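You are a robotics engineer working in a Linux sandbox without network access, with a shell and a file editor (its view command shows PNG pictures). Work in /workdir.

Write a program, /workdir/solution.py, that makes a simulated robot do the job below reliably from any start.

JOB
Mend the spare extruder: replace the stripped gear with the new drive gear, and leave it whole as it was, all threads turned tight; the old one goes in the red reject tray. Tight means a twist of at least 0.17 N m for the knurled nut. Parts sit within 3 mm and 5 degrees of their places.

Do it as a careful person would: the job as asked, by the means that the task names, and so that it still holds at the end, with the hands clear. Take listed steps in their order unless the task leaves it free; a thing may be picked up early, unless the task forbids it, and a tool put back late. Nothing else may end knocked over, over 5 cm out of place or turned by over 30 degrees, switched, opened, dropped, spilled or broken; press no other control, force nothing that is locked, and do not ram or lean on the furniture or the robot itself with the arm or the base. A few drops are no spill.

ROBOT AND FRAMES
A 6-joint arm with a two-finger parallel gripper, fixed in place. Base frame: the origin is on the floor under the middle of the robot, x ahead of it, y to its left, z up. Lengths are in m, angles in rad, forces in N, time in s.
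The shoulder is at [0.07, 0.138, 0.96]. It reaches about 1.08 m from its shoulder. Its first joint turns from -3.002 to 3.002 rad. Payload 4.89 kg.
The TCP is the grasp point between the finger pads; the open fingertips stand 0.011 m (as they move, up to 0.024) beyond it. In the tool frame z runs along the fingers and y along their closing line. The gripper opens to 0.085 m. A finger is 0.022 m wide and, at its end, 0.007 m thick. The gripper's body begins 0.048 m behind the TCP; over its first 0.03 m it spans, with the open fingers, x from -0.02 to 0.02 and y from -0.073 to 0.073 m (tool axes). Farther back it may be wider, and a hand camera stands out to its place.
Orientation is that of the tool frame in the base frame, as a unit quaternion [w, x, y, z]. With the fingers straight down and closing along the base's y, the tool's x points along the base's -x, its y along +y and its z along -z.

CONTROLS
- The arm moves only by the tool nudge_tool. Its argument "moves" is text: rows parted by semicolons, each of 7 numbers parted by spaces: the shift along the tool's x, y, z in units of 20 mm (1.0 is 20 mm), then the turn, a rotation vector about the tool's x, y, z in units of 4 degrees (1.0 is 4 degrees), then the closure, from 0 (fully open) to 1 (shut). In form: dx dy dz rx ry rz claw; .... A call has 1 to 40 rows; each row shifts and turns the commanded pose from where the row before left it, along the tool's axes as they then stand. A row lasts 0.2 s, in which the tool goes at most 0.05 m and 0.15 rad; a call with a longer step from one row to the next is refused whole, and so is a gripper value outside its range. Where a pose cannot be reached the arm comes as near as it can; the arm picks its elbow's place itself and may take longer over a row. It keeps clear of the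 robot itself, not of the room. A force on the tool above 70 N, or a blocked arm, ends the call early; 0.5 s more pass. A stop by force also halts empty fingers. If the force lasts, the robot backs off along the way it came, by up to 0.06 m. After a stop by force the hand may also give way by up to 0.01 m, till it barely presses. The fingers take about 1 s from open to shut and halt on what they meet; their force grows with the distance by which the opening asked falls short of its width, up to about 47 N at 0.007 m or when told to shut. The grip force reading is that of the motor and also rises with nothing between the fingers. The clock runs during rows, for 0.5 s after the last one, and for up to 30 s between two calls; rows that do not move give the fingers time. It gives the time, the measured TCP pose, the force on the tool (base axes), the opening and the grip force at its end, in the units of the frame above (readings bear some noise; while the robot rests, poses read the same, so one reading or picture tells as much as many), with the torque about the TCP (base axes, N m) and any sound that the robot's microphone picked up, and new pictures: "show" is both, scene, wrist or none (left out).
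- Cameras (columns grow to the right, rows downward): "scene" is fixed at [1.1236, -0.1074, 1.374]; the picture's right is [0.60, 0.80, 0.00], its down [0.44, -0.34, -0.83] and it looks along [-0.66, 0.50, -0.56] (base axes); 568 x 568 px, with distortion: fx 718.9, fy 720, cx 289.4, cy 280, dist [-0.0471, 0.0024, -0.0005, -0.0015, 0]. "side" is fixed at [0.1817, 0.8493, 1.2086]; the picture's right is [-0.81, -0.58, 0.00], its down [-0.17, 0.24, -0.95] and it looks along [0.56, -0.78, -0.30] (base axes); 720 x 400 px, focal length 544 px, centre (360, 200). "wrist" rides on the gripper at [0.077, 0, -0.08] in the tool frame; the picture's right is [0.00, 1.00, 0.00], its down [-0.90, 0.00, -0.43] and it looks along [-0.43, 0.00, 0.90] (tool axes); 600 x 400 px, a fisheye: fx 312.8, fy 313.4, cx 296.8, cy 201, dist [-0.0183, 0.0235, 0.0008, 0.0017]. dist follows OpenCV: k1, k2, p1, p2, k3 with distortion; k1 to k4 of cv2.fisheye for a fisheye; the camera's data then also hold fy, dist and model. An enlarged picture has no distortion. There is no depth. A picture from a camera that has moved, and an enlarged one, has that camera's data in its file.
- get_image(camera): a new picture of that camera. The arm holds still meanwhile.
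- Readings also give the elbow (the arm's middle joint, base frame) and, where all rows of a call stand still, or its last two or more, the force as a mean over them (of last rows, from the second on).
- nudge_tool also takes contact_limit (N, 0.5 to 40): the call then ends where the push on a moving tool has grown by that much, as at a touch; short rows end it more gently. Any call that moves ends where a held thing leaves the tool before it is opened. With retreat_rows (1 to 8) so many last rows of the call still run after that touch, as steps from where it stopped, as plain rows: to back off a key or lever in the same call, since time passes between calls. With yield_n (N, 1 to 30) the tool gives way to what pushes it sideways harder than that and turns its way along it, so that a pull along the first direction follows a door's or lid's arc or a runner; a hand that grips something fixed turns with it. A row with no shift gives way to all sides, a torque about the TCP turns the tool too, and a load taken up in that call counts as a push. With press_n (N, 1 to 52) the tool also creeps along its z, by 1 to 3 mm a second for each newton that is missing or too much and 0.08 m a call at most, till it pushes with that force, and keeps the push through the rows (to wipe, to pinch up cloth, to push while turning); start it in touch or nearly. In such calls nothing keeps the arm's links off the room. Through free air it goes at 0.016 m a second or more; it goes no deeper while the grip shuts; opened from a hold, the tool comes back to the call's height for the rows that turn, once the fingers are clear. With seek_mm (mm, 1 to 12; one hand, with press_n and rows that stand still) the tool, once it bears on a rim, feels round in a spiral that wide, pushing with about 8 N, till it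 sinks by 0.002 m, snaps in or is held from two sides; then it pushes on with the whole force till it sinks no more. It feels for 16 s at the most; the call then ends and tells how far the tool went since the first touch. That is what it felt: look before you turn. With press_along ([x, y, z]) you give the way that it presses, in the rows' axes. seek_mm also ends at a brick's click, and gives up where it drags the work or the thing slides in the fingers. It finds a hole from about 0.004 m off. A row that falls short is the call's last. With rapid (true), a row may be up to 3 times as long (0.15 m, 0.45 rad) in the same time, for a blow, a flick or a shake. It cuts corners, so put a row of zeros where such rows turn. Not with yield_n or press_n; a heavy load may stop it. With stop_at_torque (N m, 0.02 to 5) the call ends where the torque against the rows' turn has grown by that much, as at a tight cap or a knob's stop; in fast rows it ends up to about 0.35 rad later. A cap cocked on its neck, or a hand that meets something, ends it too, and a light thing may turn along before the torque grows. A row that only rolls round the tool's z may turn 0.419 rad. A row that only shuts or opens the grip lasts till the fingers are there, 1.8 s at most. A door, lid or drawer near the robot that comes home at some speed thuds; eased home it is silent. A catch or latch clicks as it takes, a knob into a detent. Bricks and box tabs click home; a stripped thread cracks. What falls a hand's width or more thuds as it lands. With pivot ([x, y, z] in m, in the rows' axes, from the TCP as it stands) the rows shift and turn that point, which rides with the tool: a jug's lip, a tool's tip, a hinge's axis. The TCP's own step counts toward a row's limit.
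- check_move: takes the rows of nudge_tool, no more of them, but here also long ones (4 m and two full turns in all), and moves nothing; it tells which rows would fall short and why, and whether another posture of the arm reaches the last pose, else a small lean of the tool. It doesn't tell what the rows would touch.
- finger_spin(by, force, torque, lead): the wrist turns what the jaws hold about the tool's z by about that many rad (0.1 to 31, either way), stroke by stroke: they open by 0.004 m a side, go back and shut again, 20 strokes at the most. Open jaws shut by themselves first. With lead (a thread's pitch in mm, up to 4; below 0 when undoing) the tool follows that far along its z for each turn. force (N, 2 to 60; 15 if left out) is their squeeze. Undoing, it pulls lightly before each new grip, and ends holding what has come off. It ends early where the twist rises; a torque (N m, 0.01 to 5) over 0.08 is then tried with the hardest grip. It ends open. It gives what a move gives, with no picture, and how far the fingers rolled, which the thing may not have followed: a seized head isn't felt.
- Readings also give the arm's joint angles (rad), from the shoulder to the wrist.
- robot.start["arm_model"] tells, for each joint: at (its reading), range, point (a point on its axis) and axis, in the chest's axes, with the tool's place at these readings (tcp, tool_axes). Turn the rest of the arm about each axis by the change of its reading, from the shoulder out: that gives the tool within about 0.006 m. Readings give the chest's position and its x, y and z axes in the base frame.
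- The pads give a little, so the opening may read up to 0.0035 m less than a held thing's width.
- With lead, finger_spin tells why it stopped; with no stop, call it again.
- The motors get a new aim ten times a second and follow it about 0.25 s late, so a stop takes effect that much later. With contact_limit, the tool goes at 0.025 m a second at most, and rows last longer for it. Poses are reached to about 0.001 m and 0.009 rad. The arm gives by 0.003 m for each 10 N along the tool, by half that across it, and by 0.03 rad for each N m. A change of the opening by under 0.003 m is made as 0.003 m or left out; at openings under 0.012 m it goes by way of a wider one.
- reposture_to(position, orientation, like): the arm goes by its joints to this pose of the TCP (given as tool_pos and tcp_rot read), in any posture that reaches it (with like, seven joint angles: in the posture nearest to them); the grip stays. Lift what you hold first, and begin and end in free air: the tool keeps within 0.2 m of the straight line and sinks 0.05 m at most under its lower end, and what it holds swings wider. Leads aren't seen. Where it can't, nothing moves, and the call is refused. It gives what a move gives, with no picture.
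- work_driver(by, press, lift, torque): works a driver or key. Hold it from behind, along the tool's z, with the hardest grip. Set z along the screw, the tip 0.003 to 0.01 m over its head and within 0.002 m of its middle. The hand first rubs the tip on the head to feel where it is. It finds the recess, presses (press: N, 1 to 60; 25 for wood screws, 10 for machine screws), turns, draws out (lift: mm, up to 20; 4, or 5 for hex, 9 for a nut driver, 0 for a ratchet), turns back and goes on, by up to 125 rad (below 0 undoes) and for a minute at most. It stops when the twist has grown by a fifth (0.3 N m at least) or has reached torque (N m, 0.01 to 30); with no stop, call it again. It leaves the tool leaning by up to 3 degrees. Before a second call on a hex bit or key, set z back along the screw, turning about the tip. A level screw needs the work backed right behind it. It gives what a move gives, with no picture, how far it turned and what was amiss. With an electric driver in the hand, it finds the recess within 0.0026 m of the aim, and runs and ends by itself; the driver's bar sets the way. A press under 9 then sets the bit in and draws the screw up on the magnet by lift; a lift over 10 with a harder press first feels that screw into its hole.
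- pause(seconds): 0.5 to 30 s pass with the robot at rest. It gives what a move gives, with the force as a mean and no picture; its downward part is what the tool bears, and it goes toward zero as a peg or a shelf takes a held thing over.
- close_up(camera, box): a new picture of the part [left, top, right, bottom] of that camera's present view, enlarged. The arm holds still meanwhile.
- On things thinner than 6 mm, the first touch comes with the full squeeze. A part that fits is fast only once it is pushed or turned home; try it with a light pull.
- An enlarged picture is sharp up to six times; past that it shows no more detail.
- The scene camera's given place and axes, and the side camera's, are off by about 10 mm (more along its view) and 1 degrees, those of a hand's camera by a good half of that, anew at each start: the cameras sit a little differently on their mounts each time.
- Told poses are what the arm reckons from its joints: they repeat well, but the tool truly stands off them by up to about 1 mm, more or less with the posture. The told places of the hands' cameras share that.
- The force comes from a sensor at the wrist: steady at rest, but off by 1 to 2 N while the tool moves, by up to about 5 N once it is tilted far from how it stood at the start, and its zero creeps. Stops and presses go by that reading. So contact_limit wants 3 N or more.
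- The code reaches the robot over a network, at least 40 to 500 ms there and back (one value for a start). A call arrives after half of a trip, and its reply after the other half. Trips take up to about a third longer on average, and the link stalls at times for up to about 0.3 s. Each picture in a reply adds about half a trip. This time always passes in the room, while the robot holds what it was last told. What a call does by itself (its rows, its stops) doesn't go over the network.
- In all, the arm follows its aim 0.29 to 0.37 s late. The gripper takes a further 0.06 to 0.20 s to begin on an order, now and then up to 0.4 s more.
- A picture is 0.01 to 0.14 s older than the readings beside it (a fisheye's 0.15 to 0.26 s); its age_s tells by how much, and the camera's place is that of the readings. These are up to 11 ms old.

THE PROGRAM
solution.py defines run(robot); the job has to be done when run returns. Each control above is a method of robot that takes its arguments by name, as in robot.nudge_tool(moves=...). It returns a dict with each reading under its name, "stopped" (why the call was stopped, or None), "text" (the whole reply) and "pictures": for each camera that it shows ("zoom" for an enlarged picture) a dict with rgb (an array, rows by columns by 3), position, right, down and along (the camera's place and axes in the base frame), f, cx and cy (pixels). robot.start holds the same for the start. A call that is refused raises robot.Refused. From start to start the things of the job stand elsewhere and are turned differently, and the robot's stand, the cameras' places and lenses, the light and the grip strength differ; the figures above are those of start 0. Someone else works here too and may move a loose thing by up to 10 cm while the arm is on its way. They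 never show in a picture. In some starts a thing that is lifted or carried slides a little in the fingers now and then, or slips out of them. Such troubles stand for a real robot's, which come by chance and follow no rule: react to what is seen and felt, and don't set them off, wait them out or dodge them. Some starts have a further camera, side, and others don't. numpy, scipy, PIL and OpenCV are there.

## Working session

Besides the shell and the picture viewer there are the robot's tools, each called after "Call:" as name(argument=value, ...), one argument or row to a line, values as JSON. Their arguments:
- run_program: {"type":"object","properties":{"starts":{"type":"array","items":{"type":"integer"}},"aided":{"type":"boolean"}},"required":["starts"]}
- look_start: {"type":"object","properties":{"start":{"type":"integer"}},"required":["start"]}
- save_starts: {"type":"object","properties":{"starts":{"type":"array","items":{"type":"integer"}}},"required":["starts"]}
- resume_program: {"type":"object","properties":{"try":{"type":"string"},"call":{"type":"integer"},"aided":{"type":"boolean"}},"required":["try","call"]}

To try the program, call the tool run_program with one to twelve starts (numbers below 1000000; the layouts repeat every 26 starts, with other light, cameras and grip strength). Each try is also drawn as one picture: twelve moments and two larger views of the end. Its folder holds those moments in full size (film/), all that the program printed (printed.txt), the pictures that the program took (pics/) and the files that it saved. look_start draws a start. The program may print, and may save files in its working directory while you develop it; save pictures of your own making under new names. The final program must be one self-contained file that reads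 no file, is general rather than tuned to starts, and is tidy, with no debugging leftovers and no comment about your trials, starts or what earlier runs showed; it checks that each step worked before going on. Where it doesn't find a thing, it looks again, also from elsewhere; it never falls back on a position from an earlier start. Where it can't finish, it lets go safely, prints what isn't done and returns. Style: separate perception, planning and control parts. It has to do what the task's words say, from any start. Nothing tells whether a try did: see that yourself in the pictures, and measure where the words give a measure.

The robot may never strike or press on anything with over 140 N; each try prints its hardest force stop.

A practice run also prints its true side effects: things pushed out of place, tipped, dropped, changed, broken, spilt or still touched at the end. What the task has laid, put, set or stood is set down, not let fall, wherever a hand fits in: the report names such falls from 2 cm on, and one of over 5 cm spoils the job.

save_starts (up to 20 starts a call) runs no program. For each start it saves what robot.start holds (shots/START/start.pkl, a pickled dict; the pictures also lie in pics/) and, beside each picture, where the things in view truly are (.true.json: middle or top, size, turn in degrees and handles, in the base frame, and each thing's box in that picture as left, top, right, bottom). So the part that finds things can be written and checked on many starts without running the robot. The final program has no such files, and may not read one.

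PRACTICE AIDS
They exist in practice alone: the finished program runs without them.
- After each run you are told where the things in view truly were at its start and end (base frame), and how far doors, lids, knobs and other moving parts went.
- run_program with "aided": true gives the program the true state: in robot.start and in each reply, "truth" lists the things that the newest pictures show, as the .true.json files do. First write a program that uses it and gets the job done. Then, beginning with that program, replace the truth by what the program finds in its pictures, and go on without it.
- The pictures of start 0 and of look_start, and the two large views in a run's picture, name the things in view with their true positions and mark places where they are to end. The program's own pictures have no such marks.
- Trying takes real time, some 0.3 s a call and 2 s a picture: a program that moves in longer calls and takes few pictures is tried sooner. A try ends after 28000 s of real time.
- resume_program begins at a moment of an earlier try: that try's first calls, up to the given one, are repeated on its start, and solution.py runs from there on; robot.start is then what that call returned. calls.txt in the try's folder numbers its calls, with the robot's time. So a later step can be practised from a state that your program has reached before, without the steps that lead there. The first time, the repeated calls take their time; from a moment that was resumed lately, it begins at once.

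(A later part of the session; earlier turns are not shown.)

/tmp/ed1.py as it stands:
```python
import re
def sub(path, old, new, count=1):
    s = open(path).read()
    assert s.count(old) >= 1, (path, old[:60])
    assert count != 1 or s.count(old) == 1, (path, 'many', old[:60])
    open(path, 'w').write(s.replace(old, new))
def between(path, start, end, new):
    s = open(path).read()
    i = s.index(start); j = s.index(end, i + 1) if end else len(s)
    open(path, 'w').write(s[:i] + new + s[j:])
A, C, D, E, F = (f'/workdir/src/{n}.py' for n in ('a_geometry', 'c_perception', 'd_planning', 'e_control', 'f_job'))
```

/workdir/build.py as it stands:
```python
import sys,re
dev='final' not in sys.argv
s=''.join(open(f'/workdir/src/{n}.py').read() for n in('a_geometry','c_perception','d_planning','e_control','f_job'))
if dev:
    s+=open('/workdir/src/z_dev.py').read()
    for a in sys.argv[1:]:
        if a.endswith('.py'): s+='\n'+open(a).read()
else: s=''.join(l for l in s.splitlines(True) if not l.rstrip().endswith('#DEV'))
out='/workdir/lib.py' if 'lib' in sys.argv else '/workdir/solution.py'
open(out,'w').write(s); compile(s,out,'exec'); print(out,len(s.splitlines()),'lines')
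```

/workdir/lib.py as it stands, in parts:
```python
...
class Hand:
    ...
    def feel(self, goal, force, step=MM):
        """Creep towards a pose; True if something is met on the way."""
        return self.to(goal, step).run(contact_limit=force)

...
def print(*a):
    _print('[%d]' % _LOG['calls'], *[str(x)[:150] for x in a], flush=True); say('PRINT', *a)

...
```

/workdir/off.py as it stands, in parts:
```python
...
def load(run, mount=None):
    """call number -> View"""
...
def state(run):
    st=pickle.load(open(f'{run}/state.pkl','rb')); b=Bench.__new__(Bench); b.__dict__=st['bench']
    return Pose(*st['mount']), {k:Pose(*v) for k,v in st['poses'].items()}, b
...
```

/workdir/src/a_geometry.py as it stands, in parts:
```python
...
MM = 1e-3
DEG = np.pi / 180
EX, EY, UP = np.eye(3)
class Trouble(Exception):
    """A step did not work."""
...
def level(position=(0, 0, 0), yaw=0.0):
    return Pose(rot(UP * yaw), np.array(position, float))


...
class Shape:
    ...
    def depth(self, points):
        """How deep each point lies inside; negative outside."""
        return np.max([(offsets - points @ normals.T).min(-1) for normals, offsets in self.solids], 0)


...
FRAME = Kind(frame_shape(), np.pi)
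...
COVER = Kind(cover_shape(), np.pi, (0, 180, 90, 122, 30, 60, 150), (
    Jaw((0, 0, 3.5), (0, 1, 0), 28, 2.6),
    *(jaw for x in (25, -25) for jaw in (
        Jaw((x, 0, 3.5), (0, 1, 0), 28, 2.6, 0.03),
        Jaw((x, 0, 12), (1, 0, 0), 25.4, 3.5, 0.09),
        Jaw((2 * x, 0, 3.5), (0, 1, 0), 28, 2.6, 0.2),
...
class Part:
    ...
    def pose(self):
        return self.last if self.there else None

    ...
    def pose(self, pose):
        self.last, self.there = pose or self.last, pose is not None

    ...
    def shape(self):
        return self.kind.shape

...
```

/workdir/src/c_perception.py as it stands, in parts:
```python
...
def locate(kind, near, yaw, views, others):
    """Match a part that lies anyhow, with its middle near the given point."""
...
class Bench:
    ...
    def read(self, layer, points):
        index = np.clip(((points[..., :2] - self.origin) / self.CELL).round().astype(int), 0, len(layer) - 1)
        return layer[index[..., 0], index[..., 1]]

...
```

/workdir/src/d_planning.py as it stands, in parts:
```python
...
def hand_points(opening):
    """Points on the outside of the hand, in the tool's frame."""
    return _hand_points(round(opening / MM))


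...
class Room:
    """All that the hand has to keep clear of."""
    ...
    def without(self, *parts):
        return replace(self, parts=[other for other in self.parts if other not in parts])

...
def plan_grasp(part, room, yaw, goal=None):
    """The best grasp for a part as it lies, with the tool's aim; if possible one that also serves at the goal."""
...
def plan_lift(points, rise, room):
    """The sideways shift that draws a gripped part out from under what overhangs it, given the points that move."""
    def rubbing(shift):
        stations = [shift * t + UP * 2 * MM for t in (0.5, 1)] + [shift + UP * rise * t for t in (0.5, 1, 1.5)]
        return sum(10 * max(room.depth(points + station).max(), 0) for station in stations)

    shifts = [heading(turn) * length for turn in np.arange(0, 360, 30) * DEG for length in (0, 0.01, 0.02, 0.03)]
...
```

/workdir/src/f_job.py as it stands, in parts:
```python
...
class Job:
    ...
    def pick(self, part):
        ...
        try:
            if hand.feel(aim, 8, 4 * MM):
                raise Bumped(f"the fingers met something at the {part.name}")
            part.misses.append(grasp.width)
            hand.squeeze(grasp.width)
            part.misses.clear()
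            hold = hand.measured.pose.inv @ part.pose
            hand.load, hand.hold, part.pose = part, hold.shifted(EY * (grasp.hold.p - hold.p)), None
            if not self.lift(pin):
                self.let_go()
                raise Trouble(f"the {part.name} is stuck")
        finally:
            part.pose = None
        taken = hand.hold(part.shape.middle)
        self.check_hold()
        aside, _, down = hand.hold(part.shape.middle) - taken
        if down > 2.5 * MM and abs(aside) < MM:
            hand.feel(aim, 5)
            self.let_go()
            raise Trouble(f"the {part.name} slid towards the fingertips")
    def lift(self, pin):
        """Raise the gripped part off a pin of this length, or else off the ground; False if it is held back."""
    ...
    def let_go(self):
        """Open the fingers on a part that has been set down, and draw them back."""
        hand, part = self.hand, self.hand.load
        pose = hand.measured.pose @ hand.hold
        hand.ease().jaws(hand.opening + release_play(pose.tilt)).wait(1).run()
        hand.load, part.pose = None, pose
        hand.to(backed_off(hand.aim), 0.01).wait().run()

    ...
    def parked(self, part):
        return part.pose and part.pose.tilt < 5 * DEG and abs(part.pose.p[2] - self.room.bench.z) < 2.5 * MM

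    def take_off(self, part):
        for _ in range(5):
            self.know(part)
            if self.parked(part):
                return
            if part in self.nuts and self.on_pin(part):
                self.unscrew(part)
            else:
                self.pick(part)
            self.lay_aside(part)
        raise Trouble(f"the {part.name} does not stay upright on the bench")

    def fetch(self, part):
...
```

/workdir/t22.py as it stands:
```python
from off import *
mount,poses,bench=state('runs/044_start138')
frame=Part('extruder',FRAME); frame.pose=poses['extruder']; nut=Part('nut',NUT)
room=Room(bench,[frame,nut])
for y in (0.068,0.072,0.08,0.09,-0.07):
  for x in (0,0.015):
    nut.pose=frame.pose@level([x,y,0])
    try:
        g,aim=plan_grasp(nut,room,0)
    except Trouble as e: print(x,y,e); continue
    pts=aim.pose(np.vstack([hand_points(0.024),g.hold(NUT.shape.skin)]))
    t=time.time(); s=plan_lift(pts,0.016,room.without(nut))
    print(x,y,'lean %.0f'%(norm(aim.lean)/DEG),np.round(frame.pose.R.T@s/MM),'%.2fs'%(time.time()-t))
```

View /workdir/v/m.png

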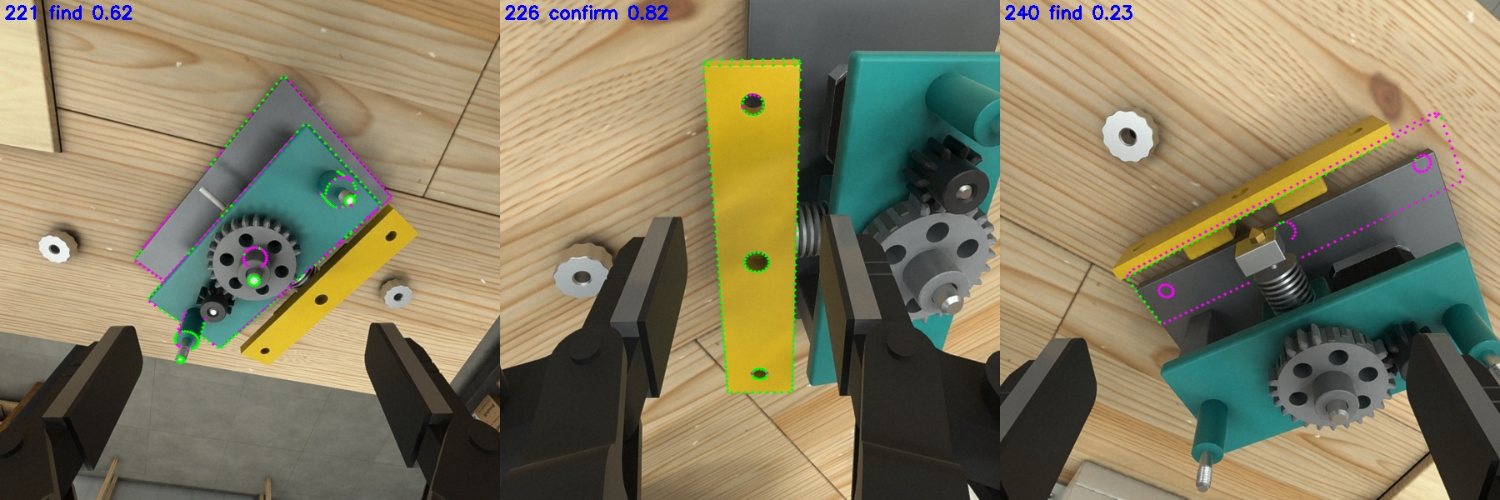

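```bash
cd /workdir && python3 - <<'EOF'
exec(open('/tmp/ed1.py').read())
sub(D, '''    def rubbing(shift):
        stations = [shift * t + UP * 2 * MM for t in (0.5, 1)] + [shift + UP * rise * t for t in (0.5, 1, 1.5)]
        return sum(10 * max(room.depth(points + station).max(), 0) for station in stations)
''', '''    at_rest = np.maximum(room.depth(points), 0) + MM

    def rubbing(shift):
        stations = [shift * t + UP * 2 * MM for t in (0.5, 1)] + [shift + UP * rise * t for t in (0.5, 1, 1.5)]
        return sum(10 * (room.depth(points + station) - at_rest).max(initial=0) for station in stations)
''')
sub(F, '''            if not self.lift(pin):
                self.let_go()
''', '''            if not self.lift(pin):
                hand.feel(aim, 5)
                self.let_go()
''')
sub(F, '''        raise Trouble(f"the {part.name} does not stay upright on the bench")
''', '''        if not self.parked(part):
            raise Trouble(f"the {part.name} does not stay upright on the bench")
''')
EOF
python3 build.py lib && python3 t22.py && cat > t23.py <<'EOF'
from off import *
mount,poses,bench=state('runs/048_start157')
V=load('runs/048_start157',mount); v=V[226]
frame=Part('extruder',FRAME); frame.pose=level([0.7968,0.2564,0.8198],poses['extruder'].yaw); cov=Part('cover',COVER)
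m=locate(COVER,np.array([0.815,0.205,0.864]),19*DEG,[V[212],V[214]],[(FRAME.shape,frame.pose)]); cov.pose=m.pose
print('cover',m.pose.p,m.pose.tilt/DEG,m.score)
room=Room(bench,[frame,cov]); g,aim=plan_grasp(cov,room,0)
pts=aim.pose(np.vstack([hand_points(g.width),g.hold(COVER.shape.skin)]))
print('shift',plan_lift(pts,0.016,room.without(cov))/MM)
EOF
python3 t23.py
```

```text
/workdir/lib.py 2307 lines
0 0.068 lean 0 [-1. 10.  0.] 0.03s
0.015 0.068 no way to take the nut
0 0.072 lean 10 [5. 9. 0.] 0.02s
0.015 0.072 lean 10 [5. 9. 0.] 0.02s
0 0.08 lean 10 [0. 0. 0.] 0.00s
0.015 0.08 lean 10 [0. 0. 0.] 0.00s
0 0.09 lean 10 [0. 0. 0.] 0.00s
0.015 0.09 lean 10 [0. 0. 0.] 0.00s
0 -0.07 lean 0 [  1. -10.   0.] 0.02s
0.015 -0.07 lean 0 [-5. -9.  0.] 0.02s
cover [0.81585765 0.20322309 0.87232431] 168.434957396214 0.7921554489724342
shift [0. 0. 0.]
```

```bash
cd /workdir && python3 build.py final && cp solution.py /tmp/final_v2.py && awk 'length>120' solution.py; grep -n "DEV\|say(\|truth\|pickle\|open(" solution.py; python3 -c "
import random; random.seed(11)
print([26*random.randrange(20,30000)+l for l in (0,10,13,14,15,16,17,18,20,22,23,24)])"
```

```text
/workdir/solution.py 2232 lines
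[385918, 738098, 477425, 730536, 666083, 397244, 385467, 433178, 729008, 500964, 162315, 157844]
```

Call:
run_program(
  starts=[385918,738098,477425,730536,666083,397244,385467,433178,729008,500964,162315,157844],
)

```text
start 385918: the program ran to its end; ended at 825 s after 342 calls; force stops 0; side effects: none; picture: runs/049_start385918/film.png
truly, at the start (base frame, m): spare extruder middle [0.771, 0.254, 0.868], turned -110.0 degrees; motor pinion middle [0.787, 0.287, 0.889], turned -92.0 degrees; new drive gear middle [0.64, 0.489, 0.839], turned -1.0 degrees; gear cover middle [0.774, 0.253, 0.91], turned -110.0 degrees; knurled nut middle [0.795, 0.31, 0.916], turned -110.0 degrees; knurled nut middle [0.754, 0.197, 0.916], turned -110.0 degrees; stripped gear middle [0.774, 0.253, 0.89], turned -110.0 degrees; red reject tray top [0.605, 0.357, 0.824], turned -45.0 degrees
truly, at the end (base frame, m): spare extruder middle [0.77, 0.255, 0.868], turned -110.0 degrees; motor pinion middle [0.786, 0.287, 0.889], turned -88.0 degrees; new drive gear middle [0.774, 0.254, 0.89], turned -1.0 degrees; gear cover middle [0.773, 0.253, 0.91], turned -110.0 degrees; knurled nut middle [0.794, 0.31, 0.916], turned -61.0 degrees; knurled nut middle [0.753, 0.197, 0.916], turned -31.0 degrees; stripped gear middle [0.604, 0.357, 0.834], turned -109.0 degrees; red reject tray top [0.605, 0.357, 0.824], turned -45.0 degrees; printer plug middle [0.967, 0.458, 0.867], turned -45.0 degrees; dryer plug middle [0.886, 0.54, 0.867], turned -45.0 degrees; red reject tray middle [0.605, 0.357, 0.832], turned -45.0 degrees; parts board middle [0.687, 0.474, 0.829], turned -38.0 degrees; lamp plug middle [1.049, 0.377, 0.867], turned -45.0 degrees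; spray bottle trigger middle [0.702, 0.631, 1.0], turned to -0.0 degrees (shut 0.0, open 20.0); alcohol spray bottle middle [0.728, 0.615, 0.932], turned -31.0 degrees; lamp head middle [1.134, 0.13, 0.977], turned to -0.0 degrees (shut 0.0, open 60.0)
truly, parts that move: lamp head turns from 0 (shut) to 60 (open) degrees: -0 at the start, -0 to -0 on the way, -0 at the end; spray bottle trigger turns from 0 (shut) to 20 (open) degrees: -0 at the start, -0 to -0 on the way, -0 at the end
The extruder is mended.

start 738098: the program ran to its end; ended at 1026 s after 455 calls; force stops 0; side effects: none; picture: runs/049_start738098/film.png
truly, at the start (base frame, m): spare extruder middle [0.871, 0.3, 0.868], turned -46.0 degrees; motor pinion middle [0.849, 0.328, 0.889], turned -28.0 degrees; new drive gear middle [0.998, 0.347, 0.83], turned 143.0 degrees; gear cover middle [0.874, 0.302, 0.91], turned -46.0 degrees; knurled nut middle [0.832, 0.345, 0.916], turned -46.0 degrees; knurled nut middle [0.915, 0.259, 0.916], turned -46.0 degrees; stripped gear middle [0.874, 0.302, 0.89], turned -46.0 degrees; red reject tray top [0.71, 0.393, 0.824], turned -45.0 degrees; red reject tray middle [0.71, 0.393, 0.832], turned -45.0 degrees
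truly, at the end (base frame, m): spare extruder middle [0.871, 0.301, 0.868], turned -47.0 degrees; motor pinion middle [0.849, 0.329, 0.889], turned -26.0 degrees; new drive gear middle [0.873, 0.303, 0.89], turned 173.0 degrees; gear cover middle [0.873, 0.303, 0.91], turned -47.0 degrees; knurled nut middle [0.832, 0.347, 0.916], turned 161.0 degrees; knurled nut middle [0.914, 0.259, 0.916], turned 69.0 degrees; stripped gear middle [0.71, 0.391, 0.834], turned -47.0 degrees; red reject tray top [0.71, 0.393, 0.824], turned -45.0 degrees; red reject tray middle [0.71, 0.393, 0.832], turned -45.0 degrees; parts board middle [0.809, 0.492, 0.829], turned -45.0 degrees; printer plug middle [1.073, 0.494, 0.867], turned -45.0 degrees; spray bottle trigger middle [0.808, 0.667, 1.0], turned to -0.0 degrees (shut 0.0, open 20.0); dryer plug middle [0.992, 0.575, 0.867], turned -45.0 degrees; lamp plug middle [1.155, 0.413, 0.867], turned -45.0 degrees; alcohol spray bottle middle [0.834, 0.651, 0.932], turned -31.0 degrees; lamp head middle [1.24, 0.166, 0.977], turned to -0.0 degrees (shut 0.0, open 60.0)
truly, parts that move: lamp head turns from 0 (shut) to 60 (open) degrees: -0 at the start, -0 to -0 on the way, -0 at the end; spray bottle trigger turns from 0 (shut) to 20 (open) degrees: -0 at the start, -0 to -0 on the way, -0 at the end; lamp switch turns from -12 (shut) to 12 (open) degrees: -12 at the start, -12 to -12 on the way, -12 at the end; lamp neck turns from 0 (shut) to 50 (open) degrees: -0.1 at the start, -0.1 to -0.1 on the way, -0.1 at the end
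While trying to take off the second knurled nut: stopped in row 7: the held thing left the tool; the commanded pose is now the measured one
While trying to fit the gear cover: stopped in row 5: the held thing left the tool; the commanded pose is now the measured one
The extruder is mended.

start 477425: the program ran to its end; ended at 807 s after 349 calls; force stops 0; side effects: none; picture: runs/049_start477425/film.png
truly, at the start (base frame, m): spare extruder middle [0.796, 0.16, 0.868], turned -48.0 degrees; motor pinion middle [0.774, 0.189, 0.889], turned -30.0 degrees; new drive gear middle [0.592, 0.306, 0.837], turned 77.0 degrees; gear cover middle [0.798, 0.162, 0.91], turned -48.0 degrees; knurled nut middle [0.758, 0.207, 0.916], turned -48.0 degrees; knurled nut middle [0.839, 0.118, 0.916], turned -48.0 degrees; stripped gear middle [0.799, 0.162, 0.89], turned -48.0 degrees; red reject tray top [0.851, 0.325, 0.824], turned 112.0 degrees
truly, at the end (base frame, m): spare extruder middle [0.795, 0.159, 0.868], turned -49.0 degrees; motor pinion middle [0.774, 0.188, 0.889], turned -31.0 degrees; new drive gear middle [0.798, 0.161, 0.89], turned 77.0 degrees; gear cover middle [0.797, 0.162, 0.91], turned -49.0 degrees; knurled nut middle [0.758, 0.207, 0.916], turned -17.0 degrees; knurled nut middle [0.837, 0.116, 0.916], turned 162.0 degrees; stripped gear middle [0.852, 0.325, 0.834], turned -48.0 degrees; red reject tray top [0.851, 0.325, 0.824], turned 111.0 degrees; lamp head middle [1.134, 0.13, 0.977], turned to -0.0 degrees (shut 0.0, open 60.0); red reject tray middle [0.851, 0.325, 0.832], turned 111.0 degrees; lamp plug middle [1.049, 0.377, 0.867], turned -45.0 degrees; lamp neck middle [1.223, 0.049, 0.986],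 turned to -0.1 degrees (shut 0.0, open 50.0); printer plug middle [0.967, 0.458, 0.867], turned -45.0 degrees
truly, parts that move: lamp head turns from 0 (shut) to 60 (open) degrees: -0 at the start, -0 to -0 on the way, -0 at the end; spray bottle trigger turns from 0 (shut) to 20 (open) degrees: -0 at the start, -0 to -0 on the way, -0 at the end; lamp neck turns from 0 (shut) to 50 (open) degrees: -0.1 at the start, -0.1 to -0.1 on the way, -0.1 at the end; lamp switch turns from -12 (shut) to 12 (open) degrees: -12 at the start, -12 to -12 on the way, -12 at the end
The extruder is mended.

start 730536: the program ran to its end; ended at 786 s after 349 calls; force stops 0; side effects: none; picture: runs/049_start730536/film.png
truly, at the start (base frame, m): spare extruder middle [0.869, 0.146, 0.868], turned -22.0 degrees; motor pinion middle [0.837, 0.163, 0.889], turned -4.0 degrees; new drive gear middle [0.926, 0.303, 0.83], turned 155.0 degrees; gear cover middle [0.87, 0.15, 0.91], turned -22.0 degrees; knurled nut middle [0.814, 0.172, 0.916], turned -22.0 degrees; knurled nut middle [0.926, 0.128, 0.916], turned -22.0 degrees; stripped gear middle [0.87, 0.15, 0.89], turned -22.0 degrees; red reject tray top [0.689, 0.254, 0.824], turned -47.0 degrees
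truly, at the end (base frame, m): spare extruder middle [0.869, 0.146, 0.868], turned -22.0 degrees; motor pinion middle [0.837, 0.163, 0.889], turned -2.0 degrees; new drive gear middle [0.87, 0.149, 0.89], turned 155.0 degrees; gear cover middle [0.87, 0.149, 0.91], turned -22.0 degrees; knurled nut middle [0.815, 0.171, 0.916], turned 13.0 degrees; knurled nut middle [0.926, 0.127, 0.916], turned -156.0 degrees; stripped gear middle [0.688, 0.253, 0.834], turned -22.0 degrees; red reject tray top [0.689, 0.254, 0.824], turned -47.0 degrees; lamp head middle [1.169, 0.095, 0.977], turned to -0.0 degrees (shut 0.0, open 60.0); red reject tray middle [0.689, 0.254, 0.832], turned -47.0 degrees; lamp plug middle [1.084, 0.342, 0.867], turned -45.0 degrees; printer plug middle [1.003, 0.423, 0.867], turned -45.0 degrees; lamp neck middle [1.258, 0.013, 0.986], turned to -0.1 degrees (shut 0.0, open 50.0); parts board middle [0.739, 0.421, 0.829], turned -45.0 degrees; dryer plug middle [0.921, 0.504, 0.867], turned -45.0 degrees
truly, parts that move: lamp head turns from 0 (shut) to 60 (open) degrees: -0 at the start, -0 to -0 on the way, -0 at the end; spray bottle trigger turns from 0 (shut) to 20 (open) degrees: -0 at the start, -0 to -0 on the way, -0 at the end; lamp neck turns from 0 (shut) to 50 (open) degrees: -0.1 at the start, -0.1 to -0.1 on the way, -0.1 at the end
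The extruder is mended.

start 666083: the program ran to its end; ended at 813 s after 351 calls; force stops 0; side effects: none; picture: runs/049_start666083/film.png
truly, at the start (base frame, m): spare extruder middle [0.855, 0.199, 0.868], turned -31.0 degrees; motor pinion middle [0.826, 0.22, 0.889], turned -13.0 degrees; new drive gear middle [0.821, 0.476, 0.835], turned -162.0 degrees; gear cover middle [0.857, 0.202, 0.91], turned -31.0 degrees; knurled nut middle [0.805, 0.232, 0.916], turned -31.0 degrees; knurled nut middle [0.909, 0.171, 0.916], turned -31.0 degrees; stripped gear middle [0.857, 0.202, 0.89], turned -31.0 degrees; red reject tray top [0.64, 0.322, 0.824], turned -45.0 degrees; red reject tray middle [0.64, 0.322, 0.832], turned -45.0 degrees
truly, at the end (base frame, m): spare extruder middle [0.855, 0.199, 0.868], turned -31.0 degrees; motor pinion middle [0.825, 0.221, 0.889], turned -18.0 degrees; new drive gear middle [0.857, 0.202, 0.89], turned 152.0 degrees; gear cover middle [0.856, 0.202, 0.91], turned -31.0 degrees; knurled nut middle [0.805, 0.233, 0.916], turned -173.0 degrees; knurled nut middle [0.908, 0.171, 0.916], turned -174.0 degrees; stripped gear middle [0.641, 0.322, 0.834], turned -31.0 degrees; red reject tray top [0.64, 0.322, 0.824], turned -45.0 degrees; lamp head middle [1.169, 0.095, 0.977], turned to -0.0 degrees (shut 0.0, open 60.0); lamp plug middle [1.084, 0.342, 0.867], turned -45.0 degrees; printer plug middle [1.003, 0.423, 0.867], turned -45.0 degrees; red reject tray middle [0.64, 0.322, 0.832], turned -45.0 degrees; parts board middle [0.735, 0.432, 0.829], turned -28.0 degrees; dryer plug middle [0.921, 0.504, 0.867], turned -45.0 degrees; lamp neck middle [1.258, 0.013, 0.986], turned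 to -0.1 degrees (shut 0.0, open 50.0)
truly, parts that move: lamp head turns from 0 (shut) to 60 (open) degrees: -0 at the start, -0 to -0 on the way, -0 at the end; spray bottle trigger turns from 0 (shut) to 20 (open) degrees: -0 at the start, -0 to -0 on the way, -0 at the end; lamp neck turns from 0 (shut) to 50 (open) degrees: -0.1 at the start, -0.1 to -0.1 on the way, -0.1 at the end
The extruder is mended.

start 397244: the program ran to its end; ended at 835 s after 349 calls; force stops 0; side effects: none; picture: runs/049_start397244/film.png
truly, at the start (base frame, m): spare extruder middle [0.836, 0.284, 0.868], turned -41.0 degrees; motor pinion middle [0.811, 0.31, 0.889], turned -23.0 degrees; new drive gear middle [0.735, 0.454, 0.83], turned -53.0 degrees; gear cover middle [0.839, 0.287, 0.91], turned -41.0 degrees; knurled nut middle [0.793, 0.326, 0.916], turned -41.0 degrees; knurled nut middle [0.884, 0.247, 0.916], turned -41.0 degrees; stripped gear middle [0.839, 0.287, 0.89], turned -41.0 degrees; red reject tray top [0.569, 0.463, 0.824], turned -45.0 degrees; red reject tray middle [0.569, 0.463, 0.832], turned -45.0 degrees; spray bottle trigger middle [0.667, 0.737, 1.0], turned to -0.0 degrees (shut 0.0, open 20.0)
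truly, at the end (base frame, m): spare extruder middle [0.836, 0.284, 0.868], turned -41.0 degrees; motor pinion middle [0.811, 0.31, 0.889], turned -23.0 degrees; new drive gear middle [0.839, 0.287, 0.89], turned -53.0 degrees; gear cover middle [0.838, 0.287, 0.91], turned -41.0 degrees; knurled nut middle [0.793, 0.326, 0.916], turned 5.0 degrees; knurled nut middle [0.884, 0.247, 0.916], turned -63.0 degrees; stripped gear middle [0.57, 0.463, 0.834], turned -40.0 degrees; red reject tray top [0.569, 0.463, 0.824], turned -45.0 degrees; lamp head middle [1.099, 0.236, 0.977], turned to -0.0 degrees (shut 0.0, open 60.0); lamp neck middle [1.187, 0.155, 0.986], turned to -0.1 degrees (shut 0.0, open 50.0); lamp plug middle [1.013, 0.483, 0.867], turned -45.0 degrees; printer plug middle [0.932, 0.564, 0.867], turned -45.0 degrees; desk lamp middle [1.196, 0.169, 0.882], turned -45.0 degrees
truly, parts that move: spray bottle trigger turns from 0 (shut) to 20 (open) degrees: -0 at the start, -0 to -0 on the way, -0 at the end; lamp head turns from 0 (shut) to 60 (open) degrees: -0 at the start, -0 to -0 on the way, -0 at the end; lamp neck turns from 0 (shut) to 50 (open) degrees: -0.1 at the start, -0.1 to -0.1 on the way, -0.1 at the end
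The extruder is mended.

start 385467: the program ran to its end; ended at 863 s after 386 calls; force stops 0; side effects: none; picture: runs/049_start385467/film.png
truly, at the start (base frame, m): spare extruder middle [0.835, 0.132, 0.868], turned -38.0 degrees; motor pinion middle [0.809, 0.157, 0.889], turned -20.0 degrees; new drive gear middle [0.884, 0.256, 0.83], turned 149.0 degrees; gear cover middle [0.837, 0.135, 0.91], turned -38.0 degrees; knurled nut middle [0.79, 0.172, 0.916], turned -38.0 degrees; knurled nut middle [0.885, 0.098, 0.916], turned -38.0 degrees; stripped gear middle [0.837, 0.135, 0.89], turned -38.0 degrees; red reject tray top [0.675, 0.287, 0.824], turned -45.0 degrees; red reject tray middle [0.675, 0.287, 0.832], turned -45.0 degrees
truly, at the end (base frame, m): spare extruder middle [0.836, 0.132, 0.868], turned -38.0 degrees; motor pinion middle [0.809, 0.157, 0.889], turned -15.0 degrees; new drive gear middle [0.837, 0.134, 0.89], turned 152.0 degrees; gear cover middle [0.838, 0.135, 0.91], turned -38.0 degrees; knurled nut middle [0.79, 0.172, 0.916], turned 10.0 degrees; knurled nut middle [0.885, 0.098, 0.916], turned 25.0 degrees; stripped gear middle [0.675, 0.285, 0.834], turned -38.0 degrees; red reject tray top [0.675, 0.287, 0.824], turned -45.0 degrees; lamp head middle [1.205, 0.06, 0.977], turned to -0.0 degrees (shut 0.0, open 60.0); lamp plug middle [1.119, 0.307, 0.867], turned -45.0 degrees; red reject tray middle [0.675, 0.287, 0.832], turned -45.0 degrees; printer plug middle [1.038, 0.388, 0.867], turned -45.0 degrees; parts board middle [0.774, 0.386, 0.829], turned -45.0 degrees; dryer plug middle [0.957, 0.469, 0.867], turned -45.0 degrees; lamp neck middle [1.293, -0.021, 0.986], turned to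 -0.1 degrees (shut 0.0, open 50.0)
truly, parts that move: spray bottle trigger turns from 0 (shut) to 20 (open) degrees: -0 at the start, -0 to -0 on the way, -0 at the end; lamp head turns from 0 (shut) to 60 (open) degrees: -0 at the start, -0 to -0 on the way, -0 at the end; lamp switch turns from -12 (shut) to 12 (open) degrees: -12 at the start, -12 to -12 on the way, -12 at the end; lamp neck turns from 0 (shut) to 50 (open) degrees: -0.1 at the start, -0.1 to -0.1 on the way, -0.1 at the end
While trying to fit and tighten the second knurled nut: stopped in row 19: the held thing left the tool; the commanded pose is now the measured one
The extruder is mended.

start 433178: the program ran to its end; ended at 921 s after 380 calls; force stops 0; side effects: none; picture: runs/049_start433178/film.png
truly, at the start (base frame, m): spare extruder middle [0.751, 0.24, 0.868], turned -15.0 degrees; motor pinion middle [0.717, 0.253, 0.889], turned 3.0 degrees; new drive gear middle [0.881, 0.331, 0.83], turned -103.0 degrees; gear cover middle [0.752, 0.244, 0.91], turned -15.0 degrees; knurled nut middle [0.694, 0.259, 0.916], turned -15.0 degrees; knurled nut middle [0.809, 0.228, 0.916], turned -15.0 degrees; stripped gear middle [0.752, 0.244, 0.89], turned -15.0 degrees; red reject tray top [0.605, 0.357, 0.824], turned -45.0 degrees; red reject tray middle [0.605, 0.357, 0.832], turned -45.0 degrees
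truly, at the end (base frame, m): spare extruder middle [0.751, 0.24, 0.868], turned -15.0 degrees; motor pinion middle [0.717, 0.253, 0.889], turned 13.0 degrees; new drive gear middle [0.752, 0.244, 0.89], turned -102.0 degrees; gear cover middle [0.752, 0.244, 0.91], turned -14.0 degrees; knurled nut middle [0.694, 0.259, 0.916], turned 25.0 degrees; knurled nut middle [0.81, 0.228, 0.916], turned -164.0 degrees; stripped gear middle [0.605, 0.357, 0.834], turned -15.0 degrees; red reject tray top [0.605, 0.357, 0.824], turned -45.0 degrees; printer plug middle [0.967, 0.458, 0.867], turned -45.0 degrees; lamp plug middle [1.049, 0.377, 0.867], turned -45.0 degrees; lamp head middle [1.134, 0.13, 0.977], turned to -0.0 degrees (shut 0.0, open 60.0); red reject tray middle [0.605, 0.357, 0.832], turned -45.0 degrees; parts board middle [0.704, 0.456, 0.829], turned -45.0 degrees; dryer plug middle [0.886, 0.54, 0.867], turned -45.0 degrees; spray bottle trigger middle [0.702, 0.631, 1.0], turned to -0.0 degrees (shut 0.0, open 20.0); alcohol spray bottle middle [0.728, 0.615, 0.932], turned -31.0 degrees
truly, parts that move: lamp head turns from 0 (shut) to 60 (open) degrees: -0 at the start, -0 to -0 on the way, -0 at the end; spray bottle trigger turns from 0 (shut) to 20 (open) degrees: -0 at the start, -0 to -0 on the way, -0 at the end
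The extruder is mended.

start 729008: the program ran to its end; ended at 800 s after 345 calls; force stops 0; side effects: none; picture: runs/049_start729008/film.png
truly, at the start (base frame, m): spare extruder middle [0.783, 0.22, 0.868], turned -31.0 degrees; motor pinion middle [0.754, 0.241, 0.889], turned -13.0 degrees; new drive gear middle [0.82, 0.391, 0.835], turned 117.0 degrees; gear cover middle [0.784, 0.223, 0.91], turned -31.0 degrees; knurled nut middle [0.733, 0.254, 0.916], turned -31.0 degrees; knurled nut middle [0.836, 0.192, 0.916], turned -31.0 degrees; stripped gear middle [0.784, 0.223, 0.89], turned -31.0 degrees; red reject tray top [0.605, 0.357, 0.824], turned -45.0 degrees; red reject tray middle [0.605, 0.357, 0.832], turned -45.0 degrees
truly, at the end (base frame, m): spare extruder middle [0.782, 0.219, 0.868], turned -31.0 degrees; motor pinion middle [0.753, 0.24, 0.889], turned -13.0 degrees; new drive gear middle [0.784, 0.222, 0.89], turned 123.0 degrees; gear cover middle [0.783, 0.222, 0.91], turned -31.0 degrees; knurled nut middle [0.732, 0.253, 0.916], turned 7.0 degrees; knurled nut middle [0.835, 0.191, 0.916], turned 124.0 degrees; stripped gear middle [0.605, 0.357, 0.834], turned -31.0 degrees; red reject tray top [0.605, 0.357, 0.824], turned -45.0 degrees; lamp head middle [1.134, 0.13, 0.977], turned to -0.0 degrees (shut 0.0, open 60.0); lamp plug middle [1.049, 0.377, 0.867], turned -45.0 degrees; printer plug middle [0.967, 0.458, 0.867], turned -45.0 degrees; parts board middle [0.741, 0.431, 0.829], turned -48.0 degrees; red reject tray middle [0.605, 0.357, 0.832], turned -45.0 degrees; dryer plug middle [0.886, 0.54, 0.867], turned -45.0 degrees; lamp neck middle [1.223, 0.049, 0.986], turned to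 -0.1 degrees (shut 0.0, open 50.0)
truly, parts that move: lamp head turns from 0 (shut) to 60 (open) degrees: -0 at the start, -0 to -0 on the way, -0 at the end; spray bottle trigger turns from 0 (shut) to 20 (open) degrees: -0 at the start, -0 to -0 on the way, -0 at the end; lamp neck turns from 0 (shut) to 50 (open) degrees: -0.1 at the start, -0.1 to -0.1 on the way, -0.1 at the end
The extruder is mended.

start 500964: the program ran to its end; ended at 804 s after 338 calls; force stops 0; side effects: none; picture: runs/049_start500964/film.png
truly, at the start (base frame, m): spare extruder middle [0.733, 0.336, 0.868], turned -44.0 degrees; motor pinion middle [0.71, 0.364, 0.889], turned -26.0 degrees; new drive gear middle [0.712, 0.549, 0.839], turned 135.0 degrees; gear cover middle [0.735, 0.339, 0.91], turned -44.0 degrees; knurled nut middle [0.693, 0.381, 0.916], turned -44.0 degrees; knurled nut middle [0.778, 0.297, 0.916], turned -44.0 degrees; stripped gear middle [0.735, 0.339, 0.89], turned -44.0 degrees; red reject tray top [0.569, 0.463, 0.824], turned -45.0 degrees; red reject tray middle [0.569, 0.463, 0.832], turned -45.0 degrees
truly, at the end (base frame, m): spare extruder middle [0.733, 0.336, 0.868], turned -45.0 degrees; motor pinion middle [0.71, 0.363, 0.889], turned -27.0 degrees; new drive gear middle [0.735, 0.338, 0.89], turned 135.0 degrees; gear cover middle [0.735, 0.338, 0.91], turned -45.0 degrees; knurled nut middle [0.692, 0.38, 0.916], turned -3.0 degrees; knurled nut middle [0.778, 0.296, 0.916], turned 142.0 degrees; stripped gear middle [0.569, 0.463, 0.834], turned -44.0 degrees; red reject tray top [0.569, 0.463, 0.824], turned -45.0 degrees; lamp head middle [1.098, 0.237, 0.977], turned to -0.0 degrees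 (shut 0.0, open 60.0); lamp plug middle [1.013, 0.483, 0.867], turned -45.0 degrees; printer plug middle [0.932, 0.565, 0.867], turned -45.0 degrees; red reject tray middle [0.569, 0.463, 0.832], turned -45.0 degrees; parts board middle [0.655, 0.557, 0.829], turned -43.0 degrees; dryer plug middle [0.85, 0.646, 0.867], turned -45.0 degrees; lamp neck middle [1.187, 0.155, 0.986], turned to -0.1 degrees (shut 0.0, open 50.0)
truly, parts that move: lamp head turns from 0 (shut) to 60 (open) degrees: -0 at the start, -0 to -0 on the way, -0 at the end; spray bottle trigger turns from 0 (shut) to 20 (open) degrees: -0 at the start, -0 to -0 on the way, -0 at the end; lamp neck turns from 0 (shut) to 50 (open) degrees: -0.1 at the start, -0.1 to -0.1 on the way, -0.1 at the end
The extruder is mended.

start 162315: the program ran to its end; ended at 1040 s after 453 calls; force stops 0; side effects: none; picture: runs/049_start162315/film.png
truly, at the start (base frame, m): spare extruder middle [0.792, 0.323, 0.868], turned -5.0 degrees; motor pinion middle [0.757, 0.33, 0.889], turned 13.0 degrees; new drive gear middle [0.804, 0.544, 0.839], turned 11.0 degrees; gear cover middle [0.793, 0.327, 0.91], turned -5.0 degrees; knurled nut middle [0.733, 0.332, 0.916], turned -5.0 degrees; knurled nut middle [0.852, 0.321, 0.916], turned -5.0 degrees; stripped gear middle [0.793, 0.327, 0.89], turned -5.0 degrees; red reject tray top [0.604, 0.428, 0.824], turned -45.0 degrees
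truly, at the end (base frame, m): spare extruder middle [0.792, 0.323, 0.868], turned -5.0 degrees; motor pinion middle [0.757, 0.329, 0.889], turned 10.0 degrees; new drive gear middle [0.793, 0.326, 0.89], turned 11.0 degrees; gear cover middle [0.792, 0.326, 0.91], turned -5.0 degrees; knurled nut middle [0.733, 0.332, 0.916], turned -158.0 degrees; knurled nut middle [0.852, 0.321, 0.916], turned 81.0 degrees; stripped gear middle [0.604, 0.429, 0.834], turned -6.0 degrees; red reject tray top [0.604, 0.428, 0.824], turned -45.0 degrees; printer plug middle [0.967, 0.529, 0.867], turned -45.0 degrees; lamp plug middle [1.048, 0.448, 0.867], turned -45.0 degrees; lamp head middle [1.134, 0.201, 0.977], turned to -0.0 degrees (shut 0.0, open 60.0); parts board middle [0.753, 0.531, 0.829], turned -47.0 degrees; red reject tray middle [0.604, 0.428, 0.832], turned -45.0 degrees; dryer plug middle [0.886, 0.611, 0.867], turned -45.0 degrees; spray bottle trigger middle [0.702, 0.702, 1.0], turned to -0.0 degrees (shut 0.0, open 20.0); alcohol spray bottle middle [0.728, 0.686, 0.932], turned -31.0 degrees
truly, parts that move: lamp head turns from 0 (shut) to 60 (open) degrees: -0 at the start, -0 to -0 on the way, -0 at the end; spray bottle trigger turns from 0 (shut) to 20 (open) degrees: -0 at the start, -0 to -0 on the way, -0 at the end; lamp neck turns from 0 (shut) to 50 (open) degrees: -0.1 at the start, -0.1 to -0.1 on the way, -0.1 at the end; lamp switch turns from -12 (shut) to 12 (open) degrees: -12 at the start, -12 to -12 on the way, -12 at the end
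While trying to fit the gear cover: stopped in row 6: the held thing left the tool; the commanded pose is now the measured one
While trying to fit and tighten the second knurled nut: stopped in row 24: the held thing left the tool; the commanded pose is now the measured one
The extruder is mended.

start 157844: the program ran to its end; ended at 840 s after 370 calls; force stops 0; side effects: none; picture: runs/049_start157844/film.png
truly, at the start (base frame, m): spare extruder middle [0.914, 0.204, 0.868], turned -11.0 degrees; motor pinion middle [0.879, 0.214, 0.889], turned 7.0 degrees; new drive gear middle [0.869, 0.41, 0.83], turned -107.0 degrees; gear cover middle [0.914, 0.208, 0.91], turned -11.0 degrees; knurled nut middle [0.855, 0.219, 0.916], turned -11.0 degrees; knurled nut middle [0.973, 0.197, 0.916], turned -11.0 degrees; stripped gear middle [0.914, 0.208, 0.89], turned -11.0 degrees; red reject tray top [0.675, 0.287, 0.824], turned -45.0 degrees; red reject tray middle [0.675, 0.287, 0.832], turned -45.0 degrees; parts board middle [0.785, 0.369, 0.829], turned -43.0 degrees
truly, at the end (base frame, m): spare extruder middle [0.913, 0.205, 0.868], turned -10.0 degrees; motor pinion middle [0.879, 0.214, 0.889], turned 7.0 degrees; new drive gear middle [0.914, 0.208, 0.89], turned -107.0 degrees; gear cover middle [0.914, 0.208, 0.91], turned -10.0 degrees; knurled nut middle [0.855, 0.219, 0.916], turned -145.0 degrees; knurled nut middle [0.973, 0.197, 0.916], turned -131.0 degrees; stripped gear middle [0.675, 0.287, 0.834], turned -11.0 degrees; red reject tray top [0.675, 0.287, 0.824], turned -45.0 degrees; parts board middle [0.785, 0.369, 0.829], turned -43.0 degrees; printer plug middle [1.038, 0.388, 0.867], turned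 -45.0 degrees; red reject tray middle [0.675, 0.287, 0.832], turned -45.0 degrees; lamp plug middle [1.119, 0.307, 0.867], turned -45.0 degrees; dryer plug middle [0.957, 0.469, 0.867], turned -45.0 degrees; lamp head middle [1.205, 0.06, 0.977], turned to -0.0 degrees (shut 0.0, open 60.0); spray bottle trigger middle [0.773, 0.561, 1.0], turned to -0.0 degrees (shut 0.0, open 20.0); alcohol spray bottle middle [0.799, 0.545, 0.932], turned -31.0 degrees
truly, parts that move: lamp head turns from 0 (shut) to 60 (open) degrees: -0 at the start, -0 to -0 on the way, -0 at the end; spray bottle trigger turns from 0 (shut) to 20 (open) degrees: -0 at the start, -0 to -0 on the way, -0 at the end
The extruder is mended.
```

```bash
cd /workdir && cmp solution.py runs/049_start157844/solution.py && echo same-as-tested && cat runs/049_*/printed.txt | cut -c1-90 | sort | uniq -c && python3 - <<'EOF'
import cv2,glob,numpy as np
ims=[]
for r in sorted(glob.glob('runs/049_*')):
    im=cv2.imread(sorted(glob.glob(r+'/pics/*_zoom.png'),key=lambda f:int(f.split('/')[-1].split('_')[0]))[-1])
    im=cv2.resize(im,(380,380),interpolation=cv2.INTER_AREA); cv2.putText(im,r.split('start')[1],(5,26),0,0.8,(0,0,255),2); ims.append(im)
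cv2.imwrite('v/end.png',np.vstack([np.hstack(ims[i:i+4]) for i in (0,4,8)]))
EOF
```

```text
same-as-tested
     12 The extruder is mended.
      1 While trying to fit and tighten the second knurled nut: stopped in row 19: the held thing 
      1 While trying to fit and tighten the second knurled nut: stopped in row 24: the held thing 
      1 While trying to fit the gear cover: stopped in row 5: the held thing left the tool; the co
      1 While trying to fit the gear cover: stopped in row 6: the held thing left the tool; the co
      1 While trying to take off the second knurled nut: stopped in row 7: the held thing left the
```

View /workdir/v/end.png

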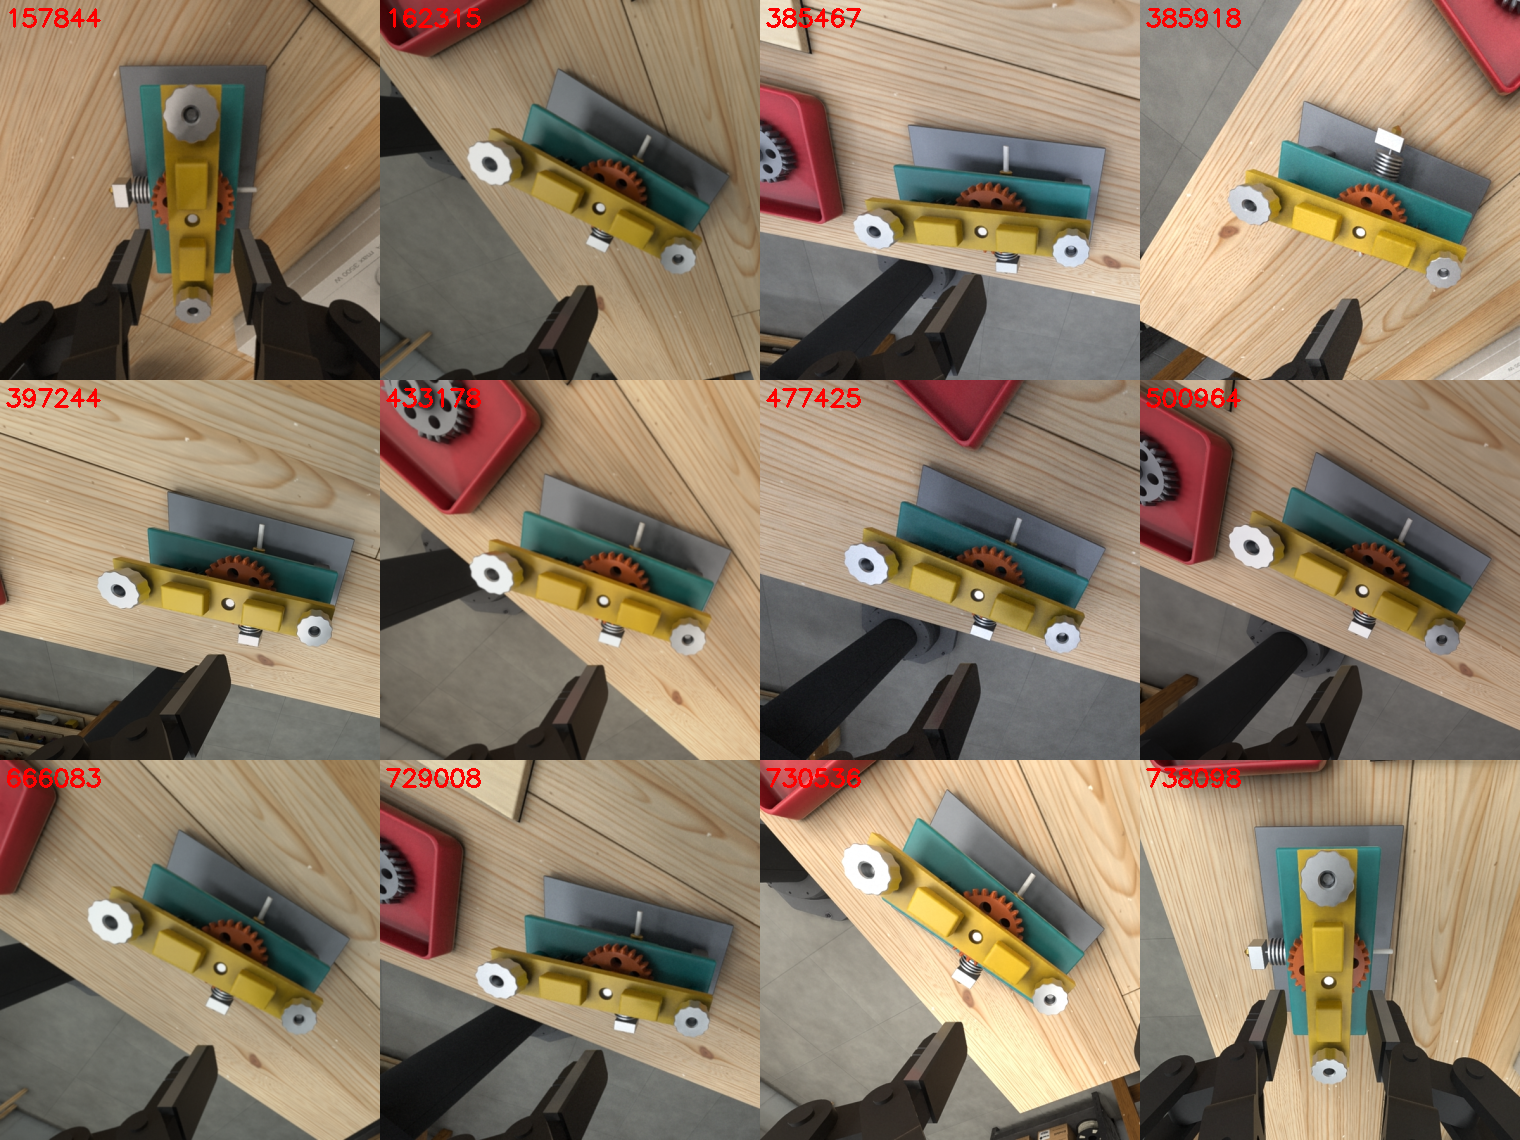

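```bash
cd /workdir && cmp solution.py /tmp/final_v2.py && echo identical && python3 -c "import ast;ast.parse(open('solution.py').read());print('parses')" && wc -l solution.py && grep -nE "open\(|pickle|truth|np\.load|imread|imwrite" solution.py; ls -d runs/049_* | wc -l; ls runs | tail -14
```

```text
identical
parses
2232 solution.py
12
048_start164
048_start168
049_start157844
049_start162315
049_start385467
049_start385918
049_start397244
049_start433178
049_start477425
049_start500964
049_start666083
049_start729008
049_start730536
049_start738098
```

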